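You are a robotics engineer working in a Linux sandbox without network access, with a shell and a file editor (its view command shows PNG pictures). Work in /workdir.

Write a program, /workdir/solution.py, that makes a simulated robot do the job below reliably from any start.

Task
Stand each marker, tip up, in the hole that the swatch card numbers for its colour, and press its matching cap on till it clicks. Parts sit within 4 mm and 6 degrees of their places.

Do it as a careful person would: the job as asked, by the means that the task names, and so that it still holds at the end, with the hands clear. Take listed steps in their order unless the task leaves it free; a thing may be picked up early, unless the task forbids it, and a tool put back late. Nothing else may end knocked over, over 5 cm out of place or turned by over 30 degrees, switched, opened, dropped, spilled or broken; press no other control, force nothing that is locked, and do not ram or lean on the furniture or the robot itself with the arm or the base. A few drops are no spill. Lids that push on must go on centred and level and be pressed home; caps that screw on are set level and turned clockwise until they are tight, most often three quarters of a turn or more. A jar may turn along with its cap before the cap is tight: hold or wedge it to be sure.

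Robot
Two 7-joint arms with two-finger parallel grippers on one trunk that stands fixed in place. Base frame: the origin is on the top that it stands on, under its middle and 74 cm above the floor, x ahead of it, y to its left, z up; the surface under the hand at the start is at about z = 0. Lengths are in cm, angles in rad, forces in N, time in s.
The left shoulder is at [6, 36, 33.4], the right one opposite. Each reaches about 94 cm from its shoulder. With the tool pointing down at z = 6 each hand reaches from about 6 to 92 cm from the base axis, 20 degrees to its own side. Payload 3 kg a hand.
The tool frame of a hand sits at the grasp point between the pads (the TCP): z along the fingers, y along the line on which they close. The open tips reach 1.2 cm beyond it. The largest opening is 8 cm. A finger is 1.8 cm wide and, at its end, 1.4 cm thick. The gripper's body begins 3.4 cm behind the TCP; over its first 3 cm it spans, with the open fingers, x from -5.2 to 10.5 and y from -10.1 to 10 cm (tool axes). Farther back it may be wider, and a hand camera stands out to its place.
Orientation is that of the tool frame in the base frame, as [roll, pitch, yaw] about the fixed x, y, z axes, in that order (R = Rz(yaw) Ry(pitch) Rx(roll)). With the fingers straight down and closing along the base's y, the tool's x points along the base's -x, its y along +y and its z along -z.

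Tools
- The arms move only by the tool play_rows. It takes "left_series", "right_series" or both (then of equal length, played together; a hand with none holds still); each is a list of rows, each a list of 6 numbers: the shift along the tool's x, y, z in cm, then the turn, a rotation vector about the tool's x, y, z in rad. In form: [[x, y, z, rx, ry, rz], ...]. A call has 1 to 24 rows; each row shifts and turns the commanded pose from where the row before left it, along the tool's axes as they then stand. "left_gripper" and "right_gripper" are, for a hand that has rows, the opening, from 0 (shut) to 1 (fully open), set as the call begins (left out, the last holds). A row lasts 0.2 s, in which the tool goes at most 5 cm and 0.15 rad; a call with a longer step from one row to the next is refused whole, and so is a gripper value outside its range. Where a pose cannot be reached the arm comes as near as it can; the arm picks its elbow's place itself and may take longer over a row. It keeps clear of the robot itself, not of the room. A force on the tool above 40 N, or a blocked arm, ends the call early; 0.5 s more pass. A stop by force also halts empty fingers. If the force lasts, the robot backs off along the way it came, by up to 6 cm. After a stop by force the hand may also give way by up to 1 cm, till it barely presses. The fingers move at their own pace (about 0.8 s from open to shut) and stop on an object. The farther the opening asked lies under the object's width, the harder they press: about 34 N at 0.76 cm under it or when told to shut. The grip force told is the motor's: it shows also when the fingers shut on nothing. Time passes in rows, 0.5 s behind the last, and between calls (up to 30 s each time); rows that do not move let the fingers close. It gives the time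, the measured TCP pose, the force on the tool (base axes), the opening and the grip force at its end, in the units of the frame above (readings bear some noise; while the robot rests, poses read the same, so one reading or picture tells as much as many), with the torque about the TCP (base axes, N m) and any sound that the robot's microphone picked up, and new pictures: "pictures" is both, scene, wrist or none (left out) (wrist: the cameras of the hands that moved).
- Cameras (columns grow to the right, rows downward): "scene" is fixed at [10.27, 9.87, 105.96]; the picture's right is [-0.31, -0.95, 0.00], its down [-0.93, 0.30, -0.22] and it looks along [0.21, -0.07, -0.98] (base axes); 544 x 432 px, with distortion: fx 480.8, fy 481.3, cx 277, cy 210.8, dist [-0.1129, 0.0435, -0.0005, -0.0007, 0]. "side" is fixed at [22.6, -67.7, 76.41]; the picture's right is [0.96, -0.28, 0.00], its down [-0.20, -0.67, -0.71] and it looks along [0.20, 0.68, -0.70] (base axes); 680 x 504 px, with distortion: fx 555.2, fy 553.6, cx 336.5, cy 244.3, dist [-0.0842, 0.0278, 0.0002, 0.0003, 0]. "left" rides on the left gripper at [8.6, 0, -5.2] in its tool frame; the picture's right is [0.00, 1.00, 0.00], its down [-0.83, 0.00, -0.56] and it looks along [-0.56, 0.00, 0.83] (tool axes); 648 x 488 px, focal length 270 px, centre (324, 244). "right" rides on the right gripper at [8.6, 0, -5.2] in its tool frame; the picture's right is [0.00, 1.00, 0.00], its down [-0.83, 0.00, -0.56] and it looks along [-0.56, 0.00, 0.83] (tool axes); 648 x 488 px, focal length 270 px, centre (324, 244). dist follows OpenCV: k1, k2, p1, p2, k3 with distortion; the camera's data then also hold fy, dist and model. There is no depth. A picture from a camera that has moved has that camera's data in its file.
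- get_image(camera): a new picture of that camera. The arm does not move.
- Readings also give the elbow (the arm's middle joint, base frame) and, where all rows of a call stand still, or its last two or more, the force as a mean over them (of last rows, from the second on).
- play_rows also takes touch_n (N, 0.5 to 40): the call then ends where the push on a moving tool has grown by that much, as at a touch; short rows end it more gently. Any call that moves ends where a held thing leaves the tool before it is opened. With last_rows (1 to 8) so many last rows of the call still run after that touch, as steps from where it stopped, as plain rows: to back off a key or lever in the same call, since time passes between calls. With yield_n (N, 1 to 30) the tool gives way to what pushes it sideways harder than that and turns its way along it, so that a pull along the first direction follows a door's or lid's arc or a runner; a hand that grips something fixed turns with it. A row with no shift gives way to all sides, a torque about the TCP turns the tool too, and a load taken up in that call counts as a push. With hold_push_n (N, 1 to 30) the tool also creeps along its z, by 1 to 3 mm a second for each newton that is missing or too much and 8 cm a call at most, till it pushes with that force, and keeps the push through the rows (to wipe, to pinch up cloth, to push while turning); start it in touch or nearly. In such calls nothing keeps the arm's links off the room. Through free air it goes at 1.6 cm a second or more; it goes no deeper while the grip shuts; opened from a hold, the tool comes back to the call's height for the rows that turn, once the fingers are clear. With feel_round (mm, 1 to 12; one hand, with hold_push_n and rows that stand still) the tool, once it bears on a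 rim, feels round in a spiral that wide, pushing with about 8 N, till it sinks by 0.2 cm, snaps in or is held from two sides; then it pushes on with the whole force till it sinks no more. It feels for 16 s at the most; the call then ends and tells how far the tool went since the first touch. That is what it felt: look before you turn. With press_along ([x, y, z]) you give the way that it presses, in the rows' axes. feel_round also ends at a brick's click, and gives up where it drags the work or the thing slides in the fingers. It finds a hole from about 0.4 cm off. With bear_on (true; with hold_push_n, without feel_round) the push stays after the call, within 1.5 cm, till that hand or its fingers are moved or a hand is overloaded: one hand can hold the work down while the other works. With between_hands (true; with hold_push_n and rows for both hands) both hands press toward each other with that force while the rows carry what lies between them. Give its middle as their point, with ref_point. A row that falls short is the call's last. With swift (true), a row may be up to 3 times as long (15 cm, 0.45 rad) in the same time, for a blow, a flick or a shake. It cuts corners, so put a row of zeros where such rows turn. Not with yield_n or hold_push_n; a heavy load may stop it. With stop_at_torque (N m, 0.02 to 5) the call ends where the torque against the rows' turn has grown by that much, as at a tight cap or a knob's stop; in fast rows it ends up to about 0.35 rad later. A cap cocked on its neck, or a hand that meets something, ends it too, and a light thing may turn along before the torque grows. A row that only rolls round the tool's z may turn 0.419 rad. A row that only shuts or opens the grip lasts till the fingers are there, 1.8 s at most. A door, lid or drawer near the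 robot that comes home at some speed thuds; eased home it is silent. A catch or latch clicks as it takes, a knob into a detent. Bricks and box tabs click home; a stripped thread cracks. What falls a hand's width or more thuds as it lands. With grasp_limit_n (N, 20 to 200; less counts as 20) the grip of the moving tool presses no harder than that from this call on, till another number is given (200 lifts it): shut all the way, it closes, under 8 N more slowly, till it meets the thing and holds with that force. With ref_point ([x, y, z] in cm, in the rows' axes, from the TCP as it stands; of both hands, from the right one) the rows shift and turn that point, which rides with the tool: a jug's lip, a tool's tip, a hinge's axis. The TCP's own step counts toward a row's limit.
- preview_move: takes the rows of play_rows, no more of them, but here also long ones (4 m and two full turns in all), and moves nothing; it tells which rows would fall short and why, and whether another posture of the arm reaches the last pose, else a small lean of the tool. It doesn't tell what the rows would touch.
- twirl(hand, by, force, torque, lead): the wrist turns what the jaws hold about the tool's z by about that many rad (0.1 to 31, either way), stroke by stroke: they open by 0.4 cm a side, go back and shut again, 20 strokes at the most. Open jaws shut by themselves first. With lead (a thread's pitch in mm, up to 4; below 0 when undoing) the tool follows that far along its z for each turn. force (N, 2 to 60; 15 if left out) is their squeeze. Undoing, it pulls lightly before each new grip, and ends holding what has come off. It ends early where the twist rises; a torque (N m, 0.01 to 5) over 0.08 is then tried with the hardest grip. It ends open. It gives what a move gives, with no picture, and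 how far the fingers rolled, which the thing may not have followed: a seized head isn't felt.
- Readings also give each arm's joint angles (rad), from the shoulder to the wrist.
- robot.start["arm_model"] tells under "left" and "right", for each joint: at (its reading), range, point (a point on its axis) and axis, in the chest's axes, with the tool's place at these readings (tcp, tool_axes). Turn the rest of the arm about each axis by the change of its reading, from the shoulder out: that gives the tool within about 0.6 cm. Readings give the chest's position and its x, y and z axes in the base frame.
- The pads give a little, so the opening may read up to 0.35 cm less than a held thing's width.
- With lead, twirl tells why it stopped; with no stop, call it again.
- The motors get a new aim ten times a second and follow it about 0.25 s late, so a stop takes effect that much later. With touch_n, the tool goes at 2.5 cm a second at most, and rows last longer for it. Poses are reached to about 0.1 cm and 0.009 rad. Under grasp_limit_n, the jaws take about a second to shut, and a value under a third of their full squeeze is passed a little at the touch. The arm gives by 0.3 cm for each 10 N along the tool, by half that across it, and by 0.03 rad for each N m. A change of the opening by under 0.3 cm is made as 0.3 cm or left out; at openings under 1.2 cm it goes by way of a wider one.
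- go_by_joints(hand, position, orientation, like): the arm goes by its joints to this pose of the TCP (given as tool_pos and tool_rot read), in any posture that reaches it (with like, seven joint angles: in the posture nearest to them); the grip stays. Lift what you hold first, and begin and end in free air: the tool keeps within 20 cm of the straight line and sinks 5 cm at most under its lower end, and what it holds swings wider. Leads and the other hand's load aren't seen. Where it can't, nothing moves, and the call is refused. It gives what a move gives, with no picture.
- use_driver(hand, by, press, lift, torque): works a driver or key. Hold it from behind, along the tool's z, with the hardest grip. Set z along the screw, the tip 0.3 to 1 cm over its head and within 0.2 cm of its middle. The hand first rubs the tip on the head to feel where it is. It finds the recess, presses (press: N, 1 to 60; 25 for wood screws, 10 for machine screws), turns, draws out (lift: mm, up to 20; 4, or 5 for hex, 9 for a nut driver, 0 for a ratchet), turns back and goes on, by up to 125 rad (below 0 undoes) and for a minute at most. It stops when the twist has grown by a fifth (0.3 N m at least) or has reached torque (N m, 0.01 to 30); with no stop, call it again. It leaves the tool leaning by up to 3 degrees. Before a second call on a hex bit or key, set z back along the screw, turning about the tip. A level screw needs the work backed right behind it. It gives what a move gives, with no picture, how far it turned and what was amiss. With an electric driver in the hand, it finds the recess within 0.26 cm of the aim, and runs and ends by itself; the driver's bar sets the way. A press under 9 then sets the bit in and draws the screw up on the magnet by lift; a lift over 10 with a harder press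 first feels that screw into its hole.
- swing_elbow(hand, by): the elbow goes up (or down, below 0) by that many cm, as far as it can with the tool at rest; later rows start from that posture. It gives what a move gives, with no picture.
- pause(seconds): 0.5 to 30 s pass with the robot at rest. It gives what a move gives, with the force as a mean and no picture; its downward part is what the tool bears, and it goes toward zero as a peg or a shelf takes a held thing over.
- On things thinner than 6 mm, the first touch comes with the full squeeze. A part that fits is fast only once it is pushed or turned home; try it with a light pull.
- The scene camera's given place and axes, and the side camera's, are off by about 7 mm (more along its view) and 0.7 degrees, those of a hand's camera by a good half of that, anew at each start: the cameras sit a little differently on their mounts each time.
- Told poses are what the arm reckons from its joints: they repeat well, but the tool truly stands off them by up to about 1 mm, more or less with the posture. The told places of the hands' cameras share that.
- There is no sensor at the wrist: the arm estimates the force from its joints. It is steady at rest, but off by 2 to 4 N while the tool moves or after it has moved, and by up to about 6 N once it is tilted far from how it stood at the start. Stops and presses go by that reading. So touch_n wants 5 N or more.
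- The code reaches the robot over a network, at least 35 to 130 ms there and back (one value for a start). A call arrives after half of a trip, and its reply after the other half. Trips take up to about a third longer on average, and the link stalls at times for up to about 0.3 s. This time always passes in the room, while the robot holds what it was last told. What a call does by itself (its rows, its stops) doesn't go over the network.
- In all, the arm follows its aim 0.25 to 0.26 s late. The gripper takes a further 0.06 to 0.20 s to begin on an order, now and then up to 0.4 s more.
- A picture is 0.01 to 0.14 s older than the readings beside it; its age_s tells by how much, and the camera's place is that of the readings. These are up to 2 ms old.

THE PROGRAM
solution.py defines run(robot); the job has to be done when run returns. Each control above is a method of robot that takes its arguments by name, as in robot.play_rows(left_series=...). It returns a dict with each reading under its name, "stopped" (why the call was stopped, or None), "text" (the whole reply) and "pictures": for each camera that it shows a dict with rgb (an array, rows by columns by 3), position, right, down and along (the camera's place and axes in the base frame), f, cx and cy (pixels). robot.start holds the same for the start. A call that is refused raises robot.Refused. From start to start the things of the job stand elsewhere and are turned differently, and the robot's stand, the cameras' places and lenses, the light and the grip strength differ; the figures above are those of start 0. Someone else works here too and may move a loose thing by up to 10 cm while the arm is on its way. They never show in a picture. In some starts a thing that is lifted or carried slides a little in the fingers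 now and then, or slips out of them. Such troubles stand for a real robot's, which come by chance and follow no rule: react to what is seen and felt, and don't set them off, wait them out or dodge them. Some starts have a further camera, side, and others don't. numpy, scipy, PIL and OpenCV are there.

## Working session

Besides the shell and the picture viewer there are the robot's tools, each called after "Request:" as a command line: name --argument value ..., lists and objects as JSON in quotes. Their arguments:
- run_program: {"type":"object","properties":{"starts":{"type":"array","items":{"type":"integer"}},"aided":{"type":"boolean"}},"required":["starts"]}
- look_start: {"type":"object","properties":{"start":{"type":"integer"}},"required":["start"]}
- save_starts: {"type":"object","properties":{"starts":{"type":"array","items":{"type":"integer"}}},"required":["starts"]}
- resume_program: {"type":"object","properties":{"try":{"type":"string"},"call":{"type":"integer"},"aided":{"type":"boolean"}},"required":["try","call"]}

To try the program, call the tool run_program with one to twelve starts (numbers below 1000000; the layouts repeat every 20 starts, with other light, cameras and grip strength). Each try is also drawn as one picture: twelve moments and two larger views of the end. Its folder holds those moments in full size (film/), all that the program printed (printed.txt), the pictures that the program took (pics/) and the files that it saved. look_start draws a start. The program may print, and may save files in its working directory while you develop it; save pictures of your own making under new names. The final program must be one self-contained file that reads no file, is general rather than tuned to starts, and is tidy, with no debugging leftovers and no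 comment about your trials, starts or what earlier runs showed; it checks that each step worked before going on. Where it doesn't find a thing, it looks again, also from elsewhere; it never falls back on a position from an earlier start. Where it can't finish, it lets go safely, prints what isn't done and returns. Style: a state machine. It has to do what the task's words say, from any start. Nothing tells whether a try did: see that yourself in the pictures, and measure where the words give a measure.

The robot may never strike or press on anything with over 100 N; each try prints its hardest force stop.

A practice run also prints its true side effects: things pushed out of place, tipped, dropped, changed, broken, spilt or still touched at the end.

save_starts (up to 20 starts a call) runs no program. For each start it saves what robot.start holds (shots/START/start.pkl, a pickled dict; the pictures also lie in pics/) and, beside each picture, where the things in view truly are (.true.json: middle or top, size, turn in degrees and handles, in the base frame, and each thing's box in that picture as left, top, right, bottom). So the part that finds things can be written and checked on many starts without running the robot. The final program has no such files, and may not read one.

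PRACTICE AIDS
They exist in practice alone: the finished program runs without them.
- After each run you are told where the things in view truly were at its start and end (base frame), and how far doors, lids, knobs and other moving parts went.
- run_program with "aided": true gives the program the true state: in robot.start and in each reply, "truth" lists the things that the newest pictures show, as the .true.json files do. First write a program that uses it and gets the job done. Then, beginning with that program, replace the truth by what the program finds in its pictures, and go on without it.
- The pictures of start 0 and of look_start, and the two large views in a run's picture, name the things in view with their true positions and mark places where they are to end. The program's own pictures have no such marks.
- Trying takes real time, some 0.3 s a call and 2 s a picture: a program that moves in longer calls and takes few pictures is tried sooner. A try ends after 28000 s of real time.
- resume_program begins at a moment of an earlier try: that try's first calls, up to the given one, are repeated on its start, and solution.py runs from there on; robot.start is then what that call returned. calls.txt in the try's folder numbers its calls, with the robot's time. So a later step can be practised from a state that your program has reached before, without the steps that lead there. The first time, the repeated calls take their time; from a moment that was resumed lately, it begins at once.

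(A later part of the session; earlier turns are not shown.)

```bash
cd /workdir && cat src/f_plan.py
```

```text
# ---------------------------------------------------------------- planning

# Half of the hand as boxes in the tool frame: body, plug, camera, its stalk, wrist and its bulge.
HAND_BOXES = [((-2.15, 0, -10.5), (2.15, 10.5, -3.25)), ((-5.4, 0, -8.3), (-2, 2.1, -4.2)),
              ((7.0, 0, -8.6), (11.1, 1.6, -4.6)), ((2, 0, -10.2), (8.2, 0.8, -6.8)),
              ((-4.8, 0, -28), (4.8, 4.8, -10.8)), ((-3.4, 0, -16.7), (3.4, 10, -11.3))]
FOREARM_RADIUS = 5.5
ARMS_APART = 17.5           # between the middle lines of the two arms; nearer, the robot refuses to go on
PLENTY = 3.0                # clearance beyond which more is no better
COMFORTABLE = 0.55
TIGHTEST = 0.12
HOVER = 6.5                 # above a grasp, for the last look
JOINT_LEEWAY = np.array([0.2, 0.2, 0.2, 0.08, 0.3, 0.2, 0.3])
WRIST_BEND = 0.15           # rad; with less, two of the wrist's axes line up
RELEASE_GAP = 0.45          # between each finger and a part that has been let go
CAP_SEAT = 10.75            # the station on a marker that its cap's mouth comes down to
NOSE = 12.95                # and the one below its felt that the mouth may catch on
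STEEP = 0.8                 # the sine of the slope from which a part counts as standing on end
LEVEL = 0.12                # and up to which a cap can be taken by its ends
REACH_ACROSS = 22.0         # how far an arm works beyond the middle of the block
CLEAR_OF_TRUNK = 27.0       # how far ahead a raised hand stays
# Headings and tilts of the hand for looking at something.
FROM_ABOVE = ((145, 8), (215, 8), (180, 32), (180, -8), (90, 15), (270, 15), (120, -8), (240, -8), (180, 52))
FROM_BEYOND = ((35, -15), (-35, -15), (10, -10), (-60, -15), (60, -15))
SIDES = {-1: 0, 1: 0}       # which way the camera faces costs nothing when a part is only to be moved

# grip: where the part will be in the tool frame.  width: what the shut fingers should read.
Grasp = namedtuple("Grasp", "arm pose opening grip width")


class Part:
    """A marker or a cap, and what is known of it."""

    def __init__(self, shape, colour, hole, marker=None):
        self.shape, self.colour, self.hole, self.marker = shape, colour, hole, marker
        self.axis = None
        self.sure = False       # its place is known well enough to reach for it
        self.flat = False       # known to lie level
        self.home = False       # standing in its hole, or pressed on its marker
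        self.clicked = False
        self.nudged = False     # a cap has missed it, so it may well be leaning
        self.judged = None      # the axis for which can_wait was worked out
        self.can_wait = True
        self.tries = 0
        self.failures = []      # (grasp, distance): grasps like it within that distance are not tried again

    def failed_with(self, grasp):
        return any(grasp.arm is old.arm and np.linalg.norm(grasp.pose.pos - old.pose.pos) < distance
                   and abs(grasp.pose.az - old.pose.az) < 8 and abs(grasp.pose.tilt - old.pose.tilt) < 10
                   for old, distance in self.failures)

    def shift(self, axis, other):
        """How far its ends would move at most from one axis to another."""
        ends = np.array([0, self.shape.length])
        return np.linalg.norm(axis.at(ends) - other.at(ends), axis=1).max()

    def points(self, axis=None):
        """Points on its surface."""
        axis = axis or self.axis
        stations = np.linspace(0, self.shape.length, int(self.shape.length / 0.45) + 1)
        ring = direction(np.arange(0, 360, 45.0))[:, :2] @ np.linalg.svd(axis.way[None])[2][1:]
        radii = np.interp(stations, *self.shape.profile.T)
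        return (axis.at(stations)[:, None] + radii[:, None, None] * ring).reshape(-1, 3)


def box_gap(local, boxes):
    """The least distance from points in the tool frame to boxes that stand for both of its halves."""
    x, y, z = local[:, 0], np.abs(local[:, 1]), local[:, 2]
    least = PLENTY ** 2
    for low, high in boxes:
        near = np.nonzero((z > low[2] - PLENTY) & (z < high[2] + PLENTY) & (y < high[1] + PLENTY))[0]
        squares = sum(np.maximum(np.maximum(a - v[near], v[near] - b), 0) ** 2 for v, a, b in zip((x, y, z), low, high))
        least = squares.min(initial=least)
    return float(np.sqrt(least))


@cache
def hand_model(opening):
    """The fingers as boxes, with the space between their tips, and all corners of the hand."""
    (low, high), *roots = finger_boxes(opening)
    fingers = [((low[0], 0, low[2]), high), *roots]
    half = np.concatenate([box_corners(*box) for box in fingers + HAND_BOXES])
    return fingers, np.concatenate([half, half * [1, -1, 1]])


def line_gap(points, start, end):
    span = end - start
    shares = np.clip((points - start) @ span / (span @ span), 0, 1)
    return np.linalg.norm(points - start - shares[:, None] * span, axis=1).min()


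def finger_reach(lean):
    """How far the fingertips reach below the TCP when they lean by this much."""
    return 1.2 * np.cos(np.radians(lean)) + 0.9 * abs(np.sin(np.radians(lean)))


def grasp_across(part, axis, station, lean, bite, gap, skew=0.0, side=-1):
    """Fingers on either side of a lying part, bite cm below its axis; the camera is towards its end on this side."""
    toward = side * axis.way
    above = axis.at(station) + (finger_reach(lean) - bite) * unit(UP - axis.way[2] * axis.way)
    pose = Pose(above, heading_of(toward), lean + np.degrees(np.arcsin(toward[2])))
    width = 2 * part.shape.radius
    opening = 1.4 / np.cos(np.radians(skew)) + 2 * abs(np.tan(np.radians(skew))) + 2 * gap
    return Grasp(None, pose._replace(az=pose.az + skew), opening, axis.in_frame(pose.pos, pose.rot), width)


def grasp_by_ends(axis, lean, shift, gap, side, skew=0.0):
    """Fingers on the two ends of a lying cap, shift cm off its middle."""
    az = heading_of(axis.way) + 90 * side + skew
    pose = Pose(axis.at(CAP.length / 2) + (finger_reach(lean) - 0.55) * UP + shift * direction(az), az, lean)
    span = np.abs(direction(skew)) @ [CAP.length, 2 * CAP.radius, 0]
    return Grasp(None, pose, span + 2 * gap, axis.in_frame(pose.pos, pose.rot), CAP.length)


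def end_cover(grasp):
    """How far the pads reach onto the end of a cap that they cover less."""
    ends = grasp.grip.at(np.array([0, CAP.length]))
    return CAP.radius - np.linalg.norm(np.maximum(np.abs(ends[:, ::2]) - [0.9, 1.2], 0), axis=1).max()


def grasp_on_end(part, axis, az, tilt, gap):
    """Fingers on either side of a part that stands on end, a third of the way down."""
    pose = Pose(axis.at(part.shape.length * (0.5 + np.sign(axis.way[2]) / 6)), az, tilt)
    return Grasp(None, pose, 1.4 + 2 * gap, axis.in_frame(pose.pos, pose.rot), 2 * part.shape.radius)


def choices(make, **options):
    """(cost, thing) for each mix of the options, cheapest first. An option maps its values to their costs."""
    mixes = sorted(product(*(option.items() for option in options.values())), key=lambda mix: sum(c for _, c in mix))
    for mix in mixes:
        yield sum(cost for _, cost in mix), make(**{name: value for name, (value, _) in zip(options, mix)})


def working_grasps(part, axis):
    """Grasps from which the hand can swing the part upright, with the camera looking at its lower end."""
    if part.shape is MARKER:
        return choices(partial(grasp_across, part, axis), lean={40: 0, 45: 0.1, 33: 0.15, 26: 0.4},
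                       station={8.4: 0, 9.4: 0.15, 10.3: 0.2, 10.7: 0.3, 7.4: 0.4},
                       bite={0.9: 0, 0.7: 0.1, 0.48: 0.3}, gap={0.7: 0, 0.4: 0.25})
    return choices(partial(grasp_across, part, axis), lean={38: 0, 32: 0.08, 45: 0.12, 25: 0.3},
                   station={3.3: 0, 3.7: 0.05, 2.8: 0.15}, bite={0.55: 0, 0.42: 0.25}, gap={0.55: 0, 0.3: 0.25},
                   skew={0: 0, -10: 0.35, 10: 0.35})


def moving_grasps(part, axis):
    """Grasps that will do to lay a part down elsewhere."""
    if abs(axis.way[2]) > STEEP:
        return choices(partial(grasp_on_end, part, axis), az={az: abs(az - 180) / 300 for az in range(0, 360, 30)},
                       tilt={55: 0, 45: 0.2, 35: 0.5}, gap={0.7: 0, 0.35: 0.25})
    length, leans = part.shape.length, {0: 0, -15: 0.05, 15: 0.05, 25: 0.12, -25: 0.15, 32: 0.18, 42: 0.3, 48: 0.45}
    across = choices(partial(grasp_across, part, axis), lean=leans, side=SIDES, bite={0.53: 0, 0.38: 0.3},
                     station={0.5 * length: 0, 0.27 * length: 0.15, 0.7 * length: 0.15}, gap={0.55: 0, 0.3: 0.25},
                     skew={0: 0, -18: 0.3, 18: 0.3, -35: 0.6, 35: 0.6})
    if part.shape is MARKER or abs(axis.way[2]) > LEVEL:
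        return across
    by_ends = choices(partial(grasp_by_ends, axis), lean=leans, side=SIDES,
                      shift={0: 0.2, -0.45: 0.45, 0.45: 0.45, -0.75: 0.9, 0.75: 0.9}, gap={0.6: 0, 0.3: 0.25})
    return merge(across, by_ends, key=lambda choice: choice[0])


def awkward_grasps(part, axis):
    """Pinches of a part's very end, or of a cap's rims, for one that has rolled against something."""
    if abs(axis.way[2]) > STEEP:
        return ()
    length, leans = part.shape.length, {lean: abs(lean) / 150 for lean in range(-32, 49, 4)}
    stations = {0.6: 0.3, 0.85 * length: 0.3} | ({0.15: 0.8, length - 0.15: 0.8} if part.shape is CAP else {})
    at_end = choices(partial(grasp_across, part, axis, bite=0.42, gap=0.3), lean=leans, side=SIDES, station=stations,
                     skew={0: 0, -10: 0.3, 10: 0.3})
    if part.shape is MARKER or abs(axis.way[2]) > LEVEL:
        return at_end
    by_rims = choices(partial(grasp_by_ends, axis, gap=0.3), lean=leans, side=SIDES,
                      shift={shift: abs(shift) / 2 for shift in np.arange(-1.5, 1.6, 0.125)},
                      skew={skew: abs(skew) / 50 for skew in range(-30, 31, 10)})
    return merge(at_end, (choice for choice in by_rims if end_cover(choice[1]) > 0.35), key=lambda choice: choice[0])


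def cheapest(candidates, room, accept, least=TIGHTEST):
    """What accept makes of the best candidate that it takes; tight room counts as a cost."""
    waiting = []
    for count, (cost, thing) in enumerate(chain(candidates, [(np.inf, None)])):
        while waiting and waiting[0][0] <= cost:
            result = accept(heappop(waiting)[2])
            if result is not None:
                return result
        gap = room(thing) if thing is not None else 0.0
        if gap >= least:
            heappush(waiting, (cost + 2.5 * max(COMFORTABLE - gap, 0), count, thing))
    return None


def upright_pose(grip, end, az):
    """The pose that holds a part upright with its lower end there."""
    tilt = np.degrees(np.arctan2(grip.way[0], -grip.way[2]))
    return Pose(end - tool_frame(az, tilt) @ grip.end, az, tilt)


def lying_pose(grip, axis, length):
    """The pose that lays a held part along this level axis, as nearly as the hand may lean."""
    middle, by_ends = grip.at(length / 2), abs(grip.way[1]) > 0.7
    slope = -middle[0] / middle[2] if by_ends else grip.way[2] / grip.way[0]
    tilt = np.clip(np.degrees(np.arctan(slope)), -25, 30 if by_ends else 48)
    way = tool_frame(0, tilt) @ grip.way
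    az = heading_of(axis.way) - heading_of(way)
    return Pose(axis.end - tool_frame(az, tilt) @ grip.end, az, tilt).raised(max(-way[2], 0) * length)


def laid_level(part, axis, z):
    """Where a part comes to lie, at this height, if it is let go at axis."""
    way, half = direction(heading_of(axis.way)), part.shape.length / 2
    return Axis(axis.at(half) * [1, 1, 0] + z * UP - half * way, way)


def parking(arm, place):
    """Where an arm waits while the other works."""
    beside = 40 if place is None else min(46, 47 + arm.side * place.middle[1])
    return Pose(np.array([40, arm.side * beside, 36.0]), arm.mirrored(110), 0.0)


class Planner:
    """Finds grasps, places and ways that keep clear of the work place and the parts."""

    def __init__(self, place, arms, parts):
        self.place, self.arms, self.parts = place, arms, parts
        self.rests = []         # where markers lay when they were taken
        self.snags = []         # points where the fingers met something that the map lacks
        self.idle = {}          # for each side, points along its arm when that is parked
        for arm in arms:
            arm.elbow_limit = max(arm.elbow_limit, (arm.side * place.mat[:, 1]).max() + ROOM_BESIDE_MAT - 9)
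            links = arm.links(arm.posture(parking(arm, place)))
            self.idle[arm.side] = np.linspace(links[:, 0], links[:, 1], 8).reshape(-1, 3)

    def seat(self, part):
        """Where a part belongs."""
        foot = self.place.holes[part.hole] - HOLE_DEPTH * UP
        return Axis(foot + (CAP_SEAT * UP if part.shape is CAP else 0), UP)

    def seated(self, part, axis):
        """Whether this is where the part belongs."""
        return axis is not None and part.shift(axis, self.seat(part)) < 1.5

    def turn(self, part):
        """When a part is due: the near row's markers, their caps, the far row's markers, their caps."""
        far = (self.place.holes[part.hole] - self.place.middle) @ self.place.axes[0] > 0
        return 2 * int(far) + (part.shape is CAP)

    def obstacles(self, *without, turn=0):
        """Points on everything but these parts, as it is now or will be by a later turn."""
        clouds = [self.place.points, *self.snags]
        for part in self.parts:
            axis = self.seat(part) if self.turn(part) < turn and not part.home else part.axis
            if axis is not None and part not in without:
                clouds.append(part.points(axis))
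        return np.concatenate(clouds)

    def room(self, pose, opening, cloud, held=None):
        """The least clearance of the hand, and of what it holds (the ends of its axis, in the tool frame)."""
        rot = pose.rot
        fingers, corners = hand_model(round(opening, 1))
        corners = pose.pos + corners @ rot.T
        height = (corners[:, 2] - self.place.floor(corners)).min()
        if height < 0.1 or self.place.walls(corners).min() < 0:
            return 0.0
        local = (cloud - pose.pos) @ rot
        local = local[(np.abs(local[:, 1]) < 14) & (np.abs(local[:, 0] - 3) < 12)] if held is None else local
        gap = min(box_gap(local, fingers + HAND_BOXES), height + 0.45)
        return gap if held is None else min(gap, line_gap(local, *held) - 0.7)

    def reach(self, arm, pose, cloud):
        """The pose as this arm takes it, or None where it can't or its wrist has no room."""
        pose = arm.wound(pose)
        joints = arm.posture(pose) if arm.side * (self.place.middle[1] - pose.pos[1]) < REACH_ACROSS else None
        if joints is None or (arm.leeway(joints) < JOINT_LEEWAY).any() or joints[5] < WRIST_BEND:
            return None
        return pose if self.arm_room(arm, joints, cloud) > 1.5 else None

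    def arm_room(self, arm, joints, cloud):
        """The clearance of the forearm from the room, and of the whole arm from the other one, which is parked."""
        links = arm.links(joints)
        free = min(*(line_gap(cloud, *link) for link in links[:4]), self.place.walls(links[:4, 1]).min())
        apart = min(line_gap(self.idle[-arm.side], *link) for link in links)
        return min(free - FOREARM_RADIUS, apart - ARMS_APART)

    def nearest_arms(self, point):
        return sorted(self.arms, key=lambda arm: arm.side * (self.place.middle[1] - point[1]))

    def find_grasp(self, part, axis, candidates, cloud, usable, least=TIGHTEST):
        """The best of these grasps that an arm can reach and for which usable(grasp) holds."""
        own = part.points(axis)
        cloud = cloud[np.linalg.norm(cloud - axis.end, axis=1) < 42]
        reachable, heights = {}, (0, HOVER, 16) if least > TIGHTEST else (0, HOVER)

        def room(grasp):
            gap = self.room(grasp.pose, grasp.opening, cloud)
            return gap and min(gap, box_gap((own - grasp.pose.pos) @ grasp.pose.rot, HAND_BOXES))

        def accept(grasp):
            for arm in self.nearest_arms(axis.end):
                key = arm, round(grasp.pose.az), round(grasp.pose.tilt)
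                if key not in reachable:
                    reachable[key] = all(self.reach(arm, grasp.pose.raised(z), cloud) for z in heights)
                taken = grasp._replace(arm=arm, pose=arm.wound(grasp.pose))
                if reachable[key] and not part.failed_with(taken) and usable(taken):
                    return taken
            return None

        return cheapest(candidates, room, accept, least)

    def seating(self, part, arm, grip, cloud):
        """The pose in which this arm holds the part where it belongs, or None."""
        end, opening = self.seat(part).end, 2 * (part.shape.radius + RELEASE_GAP)
        turns = {0: 0, -15: 0.1, 15: 0.1, -30: 0.2, 30: 0.2, -50: 0.4, 50: 0.4, -90: 0.8, 90: 0.8, 180: 1.0}
        return cheapest(choices(lambda az: upright_pose(grip, end, az), az=turns),
                        lambda pose: self.room(pose, opening, cloud),
                        lambda pose: self.reach(arm, pose.raised(7), cloud) and self.reach(arm, pose, cloud), 0.25)

    def working_grasp(self, part, axis=None, turn=0, least=TIGHTEST):
        """A grasp from which the part can go straight to where it belongs, or None."""
        axis = axis or part.axis
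        at_seat = self.obstacles(part, part.marker, turn=turn)
        at_seat = at_seat[np.linalg.norm(at_seat - self.place.middle, axis=1) < 36]
        seatable = {}

        def usable(grasp):
            key = grasp.arm, *np.round(grasp.grip.end, 1)
            if key not in seatable:
                seatable[key] = self.seating(part, grasp.arm, grasp.grip, at_seat) is not None
            return seatable[key]

        return self.find_grasp(part, axis, working_grasps(part, axis), self.obstacles(part, turn=turn), usable, least)

    def moving_grasp(self, part, turn=0, least=TIGHTEST, grasps=moving_grasps):
        """A grasp with which the part can be laid down in a better place, or None."""
        spots = {}

        def usable(grasp):
            key = grasp.arm, *np.round(grasp.grip.way, 1)
            if key not in spots and len(spots) < 16:
                spots[key] = next(self.lay_bys(part, grasp.arm, grasp.grip, grasp.width, turn), None)
            return spots.get(key) is not None

        return self.find_grasp(part, part.axis, grasps(part, part.axis), self.obstacles(part, turn=turn), usable, least)

    def can_wait(self, cap):
        """Whether there will still be room to take this cap when its turn comes."""
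        turn = self.turn(cap)
        if cap.judged is None or np.linalg.norm(cap.judged.end - cap.axis.end) > 0.4:
            cap.judged = cap.axis
            cap.can_wait = bool(cap.flat and self.working_grasp(cap, turn=turn, least=0.4) or self.moving_grasp(cap, turn, 0.45))
        return cap.can_wait

    def free_spots(self, part, cloud):
        """Axes along which the part could lie, the handiest first: on the mat, or for a marker also on the rails."""
        place, shape = self.place, part.shape
        things = cKDTree(cloud[place.beyond(place.mat, cloud) < -0.3, :2])
        grid = place.level(place.mat_z + shape.radius, 1.2).reshape(-1, 3)
        off = (grid - place.middle) @ place.axes.T
        spots = []
        for heading, cost in {0: 0, 45: 1, -45: 1, 90: 1.5, -90: 1.5}.items():
            way = direction(heading)
            line = grid[:, None] + np.linspace(-0.5, 0.5, 7)[:, None] * shape.length * way
            on_mat = np.nonzero(place.beyond(place.mat, line).max(axis=1) < -1)[0]
            space = things.query(line[on_mat, :, :2])[0].min(axis=1) - shape.radius
            costs = cost + np.abs(off[on_mat, 0] - 12) / 5 + np.abs(grid[on_mat, 1] - part.axis.end[1]) / 30
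            spots += [(c + max(3 - s, 0), Axis(ends[0], way)) for c, s, ends in zip(costs, space, line[on_mat]) if s > 1.3]
        for axis in self.rests if shape is MARKER else ():
            above = cloud[cloud[:, 2] > axis.end[2] - 0.3]
            if line_gap(above, *axis.at(np.array([0, shape.length]))) > 2.5 and part.shift(part.axis, axis) > 2:
                spots += [(2 + abs(along), Axis(axis.at(along), axis.way)) for along in (0, -1.2, 1.2)]
        return [axis for _, axis in sorted(spots, key=lambda spot: spot[0])]

    def lay_bys(self, part, arm, grip, width, turn=0):
        """(pose, axis) that lay the held part on a free spot where it is easy to take, the best first."""
        now, due = self.obstacles(part, turn=turn), self.obstacles(part, turn=self.turn(part))
        tried = []
        for axis in self.free_spots(part, now):
            if any(part.shift(axis, other) < 3.5 for other in tried):
                continue
            pose, usual = lying_pose(grip, axis, part.shape.length), next(working_grasps(part, axis))[1]
            if (self.room(usual.pose.raised(0.8), usual.opening, due) < 0.7
                    or self.room(pose, width + 0.15 + 2 * RELEASE_GAP, now) < 0.4):
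                continue
            tried.append(axis)
            if all(self.reach(arm, pose.raised(z), now) for z in (0, 12)):
                if self.working_grasp(part, axis, self.turn(part), 0.45 if part.shape is CAP else 0.35):
                    yield arm.wound(pose), axis
            if len(tried) > 40:
                return

    def viewpoints(self, target, distance, angles):
        """(arm, pose) for views of target from these sides."""
        cloud = self.obstacles()
        for az, tilt in angles:
            for arm, farther in product(self.nearest_arms(target), (0, 8)):
                pose = viewing_pose(target, az, tilt, distance + farther, 8)
                pose = pose.shifted([max(CLEAR_OF_TRUNK - pose.pos[0], 0), 0, 0])
                pose = self.room(pose, FULL_OPENING, cloud) > 2 and self.reach(arm, pose, cloud)
                if pose:
                    yield arm, pose
                    break

    def route(self, arm, goal, cloud, held, opening):
        """Corners of a way up, across and down to goal, with the way across as low as is safe; or None.

        The arm cannot rise straight close to its shoulder, nor high at full stretch, so the way may also slant.
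        """
        start, outwards = arm.pose, self.place.axes[0]
        joints = arm.posture(start)

        def steps(corners):
            return [pose for a, b in zip(corners, corners[1:]) for pose in a.line_to(b, 2.5, 0.15)]

        def clear(corners, least):
            return all(self.room(pose, opening, cloud, held) > least for pose in steps(corners))

        for slants, detour, dip in product(((0, 0), (10, 0), (0, 10), (10, 10)), (None, 13, 19), (0, 16)):
            attempts = 0
            for z in max(start.pos[2], goal.pos[2]) + np.arange(-dip, 0 if dip else 32, 4):
                first, last = (pose.at_height(max(z, pose.pos[2])).shifted(slant * outwards)
                               for pose, slant in zip((start, goal), slants))
                across = [first, last]
                if detour:
                    via = first.towards(last, 0.5)
                    short = max((self.place.middle - via.pos) @ outwards + detour, 0)
                    across.insert(1, via.shifted(short * outwards)._replace(tilt=0.0))
                slanted = [leg for leg, slant in zip(([start, first], [last, goal]), slants) if slant]
                if clear(across, 2.0) and all(clear(leg, 0.8) for leg in slanted):
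                    poses = steps([start, *across, goal])
                    postures = arm.track(arm.joints if joints is None else joints, poses, True)
                    if len(postures) == len(poses) and all(self.arm_room(arm, p, cloud) > 0.7 for p in postures[2:]):
                        return across
                    attempts += 1
                    if attempts == 3:
                        break
        return None
```

```bash
cd /workdir && sed -i 's/range(-30, 31, 10)/range(-20, 21, 10)/' src/f_plan.py && dev/build.sh && grep -n -i -E "practice|debug|trace|pickle|open\(|truth|start [0-9]|trial|TODO" solution.py; sed -n 78,92p runs/018_start92/trace.txt
```

```text
2040 solution.py
647:def trace_edges(view, colour, white, uv, normals, kinds, reach):
679:        traces = []
686:            found, weights = trace_edges(view, *palette(view, shape, colour, axis), uv, normals, kinds, reach)
690:            traces.append((view, stations, offsets, normals, found, biases, weights, kinds))
691:        if not traces:
700:            trial = moved(x)
701:            misses = [((view.project(trial.at(stations) + offsets) - found) * normals).sum(axis=1) + biases @ extra
702:                      for (view, stations, offsets, normals, found, biases, *_), extra in zip(traces, x[5:].reshape(-1, extras))]
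703:            doubts = [(trial.at(station) @ way - value) / tolerance for station, way, value, tolerance in beliefs]
706:        x = np.zeros(5 + extras * len(traces))
707:        strength, kinds = (np.concatenate([trace[i] for trace in traces]) for i in (6, 7))
 232   432     feel 20 touch left [0.06 0.08 1.48] F [ 1.  -0.9  1.7] click 
 234   435 PRESS cred -> CONFIRM w 2.29 click cpu 0
 235   435     fit_standing cred sup 0.94 end [29.78  6.91 12.44] top [29.79  6.91 17.04] err [ 0.08  0.01 -0.06] tilt 0/0
 235   435 CONFIRM cred -> CHOOSE  cpu 0
 235   435 CHOOSE cpink -> APPROACH right (43.4,-9.6,2.6 az306 t-15) open 4.2 st 1.2 RELAY cpu 2
 238   443     fit_resting cpink sup 0.94 moved [-0.02 -0.02  0.  ] like 0.66 err [ 0.04 -0.04 -0.04] tilt 90/90
 238   443 APPROACH cpink -> PICK  cpu 0
 240   447     feel 6.0 free left [ 0.05 -0.11  0.  ] F [-0.1 -0.7  0.6]  
 242   450 PICK cpink -> LAY_DOWN w 1.29  cpu 0
 245   457     feel 6.0 touch left [0.05 0.03 0.17] F [-0.1 -0.4  0.7]  
 247   460 LAY_DOWN cpink -> CHOOSE w 2.37  cpu 0
 247   460 CHOOSE cpink -> APPROACH right (44.5,-1.5,2.7 az180 t38) open 2.5 st 3.3  cpu 2
 253   472     fit_resting cpink sup 1.00 moved [-0.01 -0.03  0.  ] like 0.63 err [ 0.07  0.02 -0.05] tilt 90/90
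 253   472 APPROACH cpink -> PICK  cpu 0
 255   477     feel 6.0 free left [ 0.01  0.02 -0.01] F [2.1 0.4 0.9]  
```

```bash
cd /workdir && cat src/h_job.py
```

```text
# ---------------------------------------------------------------- the job

MOST_TRIES = 9              # for each part in each round
MOST_ROUNDS = 3
MOST_UPSETS = 8             # interrupted moves in a row
FIRST_LOOK = 5.9            # from a part's lower end down to the hole or the tip that it goes to
IN_PLACE = 0.36             # the support that shows a part where it belongs
# Where to feel for a way in, ahead of and beside the best guess. The camera is less sure of how far ahead.
PROBES = ((0, 0), (0.2, 0), (-0.2, 0), (0, 0.17), (0, -0.17), (0.4, 0), (-0.4, 0))


class State(Enum):
    SURVEY = auto()         # find the holes, read the card, map the work place and the parts
    CHOOSE = auto()         # the next part, and how to take it
    SEARCH = auto()         # look for a part that isn't where it was
    APPROACH = auto()       # go over it and look once more
    PICK = auto()
    LAY_DOWN = auto()       # put it where it can be taken properly
    CARRY = auto()          # swing it upright over its place
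    STAND = auto()          # a marker into its hole
    PRESS = auto()          # a cap onto its marker
    CONFIRM = auto()        # see that it stayed there
    TAMP = auto()           # push home a cap that has not clicked
    RECOVER = auto()        # a move ended early
    REVIEW = auto()         # look over the work, and take up again what isn't done
    DONE = auto()


class Interrupted(Exception):
    """A move could not be made or did not get there, or the part left the fingers."""


class Job:
    def __init__(self, robot):
        self.robot = robot
        self.arms = [Arm(robot, "left"), Arm(robot, "right")]
        self.place = self.planner = None
        self.markers, self.caps = [], []
        self.parked = set()
        self.part = self.grasp = None       # the part in work, and how it is taken
        self.grip = None                    # where it is in the tool frame, while it is held
        self.heading = 0.0                  # of the hand that sets it in place
        self.relay = False                  # it is only to be laid down elsewhere
        self.upsets = self.rounds = 0

    def run(self):
        state = State.SURVEY
        while state is not State.DONE:
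            try:
                state = getattr(self, state.name.lower())()
            except (Interrupted, self.robot.Refused):
                state = State.RECOVER
        self.finish()

    # -- moving about

    def park(self, arm):
        if arm not in self.parked:
            self.travel(arm, parking(arm, self.place), alone=False)
            arm.straighten()
            self.parked.add(arm)

    def route(self, arm, goal, opening=None):
        """The corners of a free way to goal for the hand and what it holds, or None."""
        if self.planner is None:
            return [pose.at_height(max(arm.pose.pos[2], goal.pos[2])) for pose in (arm.pose, goal)]
        carrying = self.grip is not None and arm is self.arm
        held = self.grip.at(np.array([0, self.part.shape.length])) if carrying else None
        cloud = self.planner.obstacles(self.part if carrying else None)
        return self.planner.route(arm, goal, cloud, held, max(arm.width, opening or 0))

    def travel(self, arm, goal, opening=None, alone=True):
        """Up, across and down to goal, with the other arm out of the way."""
        for other in self.arms:
            if alone and other is not arm:
                self.park(other)
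        self.parked.discard(arm)
        goal = arm.wound(goal)
        corners = self.route(arm, goal, opening)
        if corners is None:
            raise Interrupted
        if np.linalg.norm(corners[0].pos - arm.pose.pos) > 0.1:
            self.shift(arm, corners[0])
        arm.next_opening = opening
        if not all(arm.fly(corner) for corner in corners[1:]):
            raise Interrupted
        if abs(arm.joints[2]) > 0.15:
            arm.straighten()
        if np.linalg.norm(goal.pos - arm.pose.pos) > 0.02:
            self.shift(arm, goal)

    def shift(self, arm, *poses, **options):
        if self.dropped() or not arm.move(*poses, **options):
            raise Interrupted

    def views_from(self, viewpoints):
        """A view from each of these (arm, pose) that can be got to."""
        for arm, pose in viewpoints:
            with suppress(Interrupted):
                self.travel(arm, pose, FULL_OPENING)
                yield View(arm)

    def views_of_block(self):
        return self.views_from(self.planner.viewpoints(self.place.middle + 6 * UP, 22, FROM_BEYOND))

    # -- the part in the fingers

    def dropped(self):
        return self.grip is not None and self.arm.width < 0.5

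    def held_axis(self):
        return self.grip.from_frame(self.arm.pos, self.arm.rot)

    def upright_at(self, end):
        return upright_pose(self.grip, end, self.heading)

    def line_up(self, spot, height, margin):
        """Bring the part down over a spot in two steps, and see at each how it sits in the fingers. Gives the views."""
        views = []
        for rise in (FIRST_LOOK, height):
            self.shift(self.arm, self.upright_at(spot + rise * UP), step=2.0)
            views.append(View(self.arm))
            grip, support = fit_held(self.part, views[-1], self.grasp.grip, margin)
            if support > 0.4:
                self.grip = grip
        return views

    def thread(self, ledge, height, depth):
        """Lower the part from height above a ledge to depth below it, feeling about if it catches. True once past."""
        arm = self.arm
        for ahead, aside in PROBES:
            spot = ledge + ahead * direction(self.heading) + aside * direction(self.heading + 90)
            self.shift(arm, self.upright_at(spot + height * UP), step=1.0)
            arm.feel(self.upright_at(spot - depth * UP), step=0.3)
            sunk = ledge[2] - self.held_axis().end[2]
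            if sunk > 0.6 * depth:
                return True
            self.shift(arm, arm.pose.raised(max(sunk, 0) + 0.5), step=0.5)
            height = max(-sunk, 0) + 0.5
        return False

    def lift_to(self, z):
        """Straight up, until the part's lower end is at this height."""
        self.shift(self.arm, self.arm.pose.raised(z - self.held_axis().end[2]), step=1.0)

    def let_go(self, axis, rise):
        """Open the fingers a little, so that the part stays at axis, and go straight up."""
        self.arm.set_fingers(max(self.arm.width, self.grasp.width - 0.15) + 0.15 + 2 * RELEASE_GAP)
        self.part.axis, self.part.sure, self.grip = axis, False, None
        self.shift(self.arm, self.arm.pose.raised(rise), step=1.5)

    # -- states

    def survey(self):
        for arm in self.arms:
            self.shift(arm, arm.pose.at_height(38))
        views, card_views, holes = [], [], None
        overviews = ((0, 44, 0), (1, 42, -10), (0, 38, 12), (1, 48, 0))
        for view in self.views_from((self.arms[i], camera_pose([x, y, 42], 180, 30)) for i, x, y in overviews):
            views.append(view)
            holes = find_holes(view)
            if holes is not None:
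                break
        for change in (0, 3, -3) if holes is not None else ():
            middle = holes.mean(axis=0)
            for arm in self.arms:
                at_card = camera_pose(middle + [5 + change, arm.side * 8, 31 + change], 180, -22)
                poses = [camera_pose(middle + [5 + change, arm.side * 25, 26], 180, 21)]
                poses += [viewing_pose(middle, arm.mirrored(az), tilt + change, 19, ahead)
                          for az, tilt, ahead in ((180, 38, 5), (90, 34, 8), (30, -15, 8), (0, -50, 32))]
                card_views += self.views_from([(arm, at_card)])
                views += self.views_from((arm, pose) for pose in poses)
            measured = calibrate_cameras(views, holes)
            if measured is None:
                continue
            holes = measured
            balance_colours(views, holes)
            for view in card_views:
                view.calibrate()
            card = read_card(card_views, views, holes)
            if card is not None:
                self.take_stock(Workplace(views, holes, card), views, card_views)
                return State.CHOOSE
        return State.DONE

    def take_stock(self, place, views, card_views):
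        self.place = place
        self.markers = [Part(MARKER, colour, hole) for colour, hole in zip(place.card.colours, place.card.holes)]
        self.caps = [Part(CAP, marker.colour, marker.hole, marker) for marker in self.markers]
        parts = self.markers + self.caps
        for part in parts:
            locate(place, part, views + card_views)
        place.map_fixtures(views, np.concatenate([np.zeros((0, 3))] + [part.points() for part in parts if part.axis]))
        self.planner = Planner(place, self.arms, parts)

    def choose(self):
        """Row by row, the near one first, since the hand reaches in over the far one."""
        planner = self.planner
        left = [part for part in planner.parts if not part.home and part.tries < MOST_TRIES]
        for self.part in left:
            if planner.seated(self.part, self.part.axis):
                return State.CONFIRM
            if not self.part.sure:
                return State.SEARCH
        left.sort(key=lambda part: abs((part.axis.end - self.place.middle) @ self.place.axes[1]))
        # Standing markers leave the hand less room, so caps that would be shut in are moved first.
        early = [part for part in left if part.marker and not part.marker.home and not planner.can_wait(part)]
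        if self.take_one(early, planner.moving_grasp, relay=True):
            return State.APPROACH
        for turn in range(4):
            due = [part for part in left if planner.turn(part) == turn and (part.marker is None or part.marker.home)]
            ready = [part for part in due if part.flat or (part.shape is MARKER and abs(part.axis.way[2]) < STEEP)]
            for least in (0.35, TIGHTEST):
                if (self.take_one(ready, partial(planner.working_grasp, least=least), relay=False)
                        or self.take_one(due, partial(planner.moving_grasp, least=least), relay=True)):
                    return State.APPROACH
            if self.take_one(due, partial(planner.moving_grasp, grasps=awkward_grasps), relay=True):
                return State.APPROACH
            # What is passed over now is harder to place later, so it gets another look.
            for self.part in due:
                if self.part.tries < 3:
                    self.part.tries = 3
                    return State.SEARCH
        return State.REVIEW

    def take_one(self, parts, plan, relay):
        """Settle on the first of these parts for which plan finds a grasp. False if there is none."""
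        for part in parts:
            grasp = plan(part)
            if grasp:
                self.part, self.grasp, self.arm, self.relay = part, grasp, grasp.arm, relay
                return True
        return False

    def search(self):
        """Look where the part was last seen, then all over the work place."""
        part, place = self.part, self.place
        part.sure = False
        sweep = [place.middle + [x, y] @ place.axes - BLOCK_HEIGHT * UP
                 for x, y in ((12, 0), (8, 28), (8, -28), (-12, 0), (-10, 24), (-10, -24))]
        visited = []
        while sweep and not part.sure:
            middle = part.axis and part.axis.at(part.shape.length / 2)
            close = part.axis and len(visited) < 3 and all(np.linalg.norm(middle - spot) > 2 for spot in visited)
            visited += [middle] if close else []
            viewpoints = self.planner.viewpoints(*((middle, 24) if close else (sweep.pop(0), 32)), FROM_ABOVE)
            views = []
            for view in islice(self.views_from(viewpoints), 4 if close else 2):
                views.append(view)
                if len(views) > 1:
                    locate(place, part, views, any_slope=True)
                if part.sure:
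                    break
            for other in self.planner.parts:
                shown = other.sure and all(in_sight(view, other.shape, other.axis) for view in views)
                if other is not part and not other.home and len(views) > 1 and (shown or not other.sure):
                    locate(place, other, views)
        if not part.sure:
            part.tries = MOST_TRIES
        elif self.planner.seated(part, part.axis):
            return self.settle()
        return State.CHOOSE

    def approach(self):
        part, arm, grasp = self.part, self.arm, self.grasp
        part.tries += 1
        part.failures.append((grasp, 3.0))
        self.travel(arm, grasp.pose.raised(HOVER), grasp.opening)
        part.failures.pop()
        axis, support = fit_resting(part, View(arm))
        if support < WELL_SUPPORTED:
            return State.SEARCH
        pinch = (grasp.pose.pos - part.axis.end) @ part.axis.way
        moved = axis.at(pinch) - part.axis.at(pinch)
        turned = hue_gap(heading_of(axis.way), heading_of(part.axis.way)) * (abs(axis.way[2]) < STEEP)
        part.axis = axis
        if np.linalg.norm(moved) > 0.4 or abs(turned) > 8:
            return State.CHOOSE
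        pose = grasp.pose.shifted(moved * [1, 1, 0])
        self.grasp = grasp._replace(pose=pose._replace(az=pose.az + turned))
        return State.PICK

    def pick(self):
        part, arm, grasp = self.part, self.arm, self.grasp
        self.shift(arm, grasp.pose.raised(3.5))
        blocked = arm.feel(grasp.pose, step=0.3) and arm.pos[2] > grasp.pose.pos[2] + 0.2
        if not blocked:
            arm.set_fingers(0.0)
        elif any(np.linalg.norm(grasp.pose.pos - old.pose.pos) < 1.5 for old, _ in part.failures):
            # Stopped here once before, so something is in the way of one of the fingers.
            tips = np.array([(0, side * (grasp.opening / 2 + 0.7), 1.2) for side in (1, -1)])
            self.planner.snags.append(columns(arm.pos + tips @ arm.rot.T, self.place.table_z, 0.45))
        if blocked or not -0.45 < arm.width - grasp.width < 0.35:
            part.sure = False
            part.failures.append((grasp, 0.45))
            arm.set_fingers(grasp.opening)
            self.shift(arm, arm.pose.raised(HOVER))
            return State.SEARCH
        self.grip, self.upsets = grasp.grip, 0
        if part.shape is MARKER and part.flat:
            self.planner.rests.append(part.axis)
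        self.shift(arm, arm.pose.raised(3), step=1.0)
        return State.LAY_DOWN if self.relay else State.CARRY

    def lay_down(self):
        """On a free spot, or else back where it was."""
        part, arm = self.part, self.arm
        spots = self.planner.lay_bys(part, arm, self.grip, arm.width) if self.upsets < 3 else ()
        pose, spot = next((both for both in spots if self.route(arm, both[0].raised(4))), (self.grasp.pose, None))
        self.travel(arm, pose.raised(4))
        arm.feel(pose, step=0.35)
        if not spot:
            part.failures.append((self.grasp, 3.0))
            self.let_go(part.axis, 5)
            return State.SEARCH
        self.let_go(laid_level(part, self.held_axis(), spot.end[2]), 5)
        part.sure = part.flat = True
        return State.CHOOSE

    def carry(self):
        part, arm, planner = self.part, self.arm, self.planner
        pose = planner.seating(part, arm, self.grip, planner.obstacles(part, part.marker))
        if pose is None:
            return State.LAY_DOWN
        self.heading = pose.az
        self.travel(arm, pose.raised(HOLE_DEPTH + FIRST_LOOK))
        return State.STAND if part.shape is MARKER else State.PRESS

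    def sight_hole(self, view):
        """The part's hole, as this view sees it and the free ones round it."""
        holes = self.place.holes
        free = holes[[marker.hole for marker in self.markers if not marker.home]]
        offsets = [view.at_height(pixel, holes[0, 2]) - free[i] for i, pixel in spot_holes(view, free, 0.5).items()]
        return holes[self.part.hole] + (np.median(offsets, axis=0) if offsets else 0)

    def stand(self):
        hole = self.place.holes[self.part.hole]
        for height in (1.6, 2.6):
            views = self.line_up(hole, height, 0.1)
            if self.thread(self.sight_hole(views[-1]), 0.9, HOLE_DEPTH + 0.3):
                self.let_go(self.planner.seat(self.part), 6)
                return State.CONFIRM
        return State.LAY_DOWN

    def press(self):
        """Only the last attempt leaves a cap on its marker that has not clicked."""
        cap, marker, seat = self.part, self.part.marker, self.planner.seat(self.part)
        for height, margin, last in ((1.6, 0.3, False), (2.2, 0.12, False), (1.2, 0.2, True)):
            tip = marker.axis.at(MARKER.length)
            self.stands(marker, *self.line_up(tip, height, margin))
            self.arm.clicked = False
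            borne = self.thread(marker.axis.at(NOSE), MARKER.length - NOSE + 0.7, 0.95) and self.push_home(seat.end)
            if self.arm.clicked or (borne and last):
                cap.clicked = self.arm.clicked
                self.let_go(seat, 4.5)
                return State.CONFIRM
            marker.nudged = True
            self.lift_to(tip[2] + 1.6)
        marker.home = marker.sure = False
        return State.LAY_DOWN

    def push_home(self, seat):
        """Push the cap down its marker until it clicks. True if it is borne there."""
        arm = self.arm
        arm.feel(self.upright_at(seat + 0.5 * UP), step=0.3)
        borne = False
        if self.held_axis().end[2] < seat[2] + 1.2:
            for force in (20, 33):
                if not arm.clicked:
                    borne = arm.feel(self.upright_at(seat - 1.5 * UP), force, step=0.12) or arm.force[2] > 12
        return borne

    def stands(self, part, *views):
        """Whether these views show the part where it belongs; if so, its place is brought up to date."""
        axis, support = fit_standing(part, views, self.planner.seat(part))
        if support < IN_PLACE or not self.planner.seated(part, axis):
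            return False
        part.axis = axis
        return True

    def confirm(self):
        if any(self.stands(self.part, view) for view in chain([View(self.arm)], islice(self.views_of_block(), 3))):
            return self.settle()
        self.part.clicked = False
        return State.SEARCH

    def settle(self):
        """The part is where it belongs. A cap is home only once it has clicked."""
        if self.part.shape is CAP and not self.part.clicked:
            return State.TAMP
        self.part.home = self.part.sure = True
        return State.CHOOSE

    def tamp(self):
        """Push on the cap's top with the shut fingers, harder than a grip can."""
        cap = self.part
        cap.tries += 1
        self.arm = arm = self.planner.nearest_arms(cap.axis.end)[0]
        pose = arm.wound(Pose(cap.axis.at(CAP.length) + finger_reach(0) * UP, arm.mirrored(150), 0.0))
        self.travel(arm, pose.raised(2.5), 0.0)
        arm.clicked = False
        borne = arm.feel(pose.raised(-1), step=0.3) and arm.feel(arm.pose.raised(-2.5), 32, step=0.12)
        # A cap that bears this much at the height of its seat was home already.
        cap.clicked = arm.clicked or (borne and arm.pos[2] - finger_reach(0) < self.planner.seat(cap).at(CAP.length)[2] + 0.2)
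        self.shift(arm, arm.pose.raised(5))
        cap.home = cap.sure = cap.clicked
        return State.CHOOSE

    def recover(self):
        self.upsets += 1
        if self.upsets > MOST_UPSETS:
            return State.DONE
        if self.dropped():
            part, axis = self.part, self.held_axis()
            part.axis = self.planner.seat(part)
            if np.linalg.norm((axis.end - part.axis.end)[:2]) > 1:
                part.axis = laid_level(part, axis, self.place.mat_z + part.shape.radius)
            part.sure, self.grip = False, None
        for arm in self.arms:
            arm.adopt_reading()
            if arm.pos[2] < 24:
                arm.move(arm.pose.raised(5), step=1.0)
            arm.straighten()
        if self.planner is None:
            return State.SURVEY
        self.part.tries += 1
        if self.grip is None:
            return State.CHOOSE
        self.part.failures.append((self.grasp, 3.0))
        return State.LAY_DOWN

    def review(self):
        unseen = [cap if cap.home else cap.marker for cap in self.caps if cap.marker.home]
        for view in islice(self.views_of_block(), 3):
            unseen = [part for part in unseen if not self.stands(part, view)]
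            if not unseen:
                break
        for part in unseen:
            part.home = False
        for part in self.planner.parts:
            if not part.home:
                part.sure, part.tries, part.failures = False, 0, []
        self.planner.snags.clear()
        self.rounds += 1
        return State.DONE if self.rounds == MOST_ROUNDS or all(cap.home for cap in self.caps) else State.CHOOSE

    def finish(self):
        if self.grip is not None:
            self.arm.feel(self.arm.pose.at_height(self.place.table_z))
            with suppress(Interrupted):
                self.let_go(self.held_axis(), 8)
        for arm in self.arms:
            with suppress(Interrupted):
                self.park(arm)
        if self.planner is None:
            print("Not done: the block and the swatch card could not be made out.")
        for part in self.markers + self.caps:
            if not part.home:
                print(f"Not done: the {part.shape.name} of hue {part.colour.hue:.0f} degrees is not in its place.")


def run(robot):
    Job(robot).run()
```

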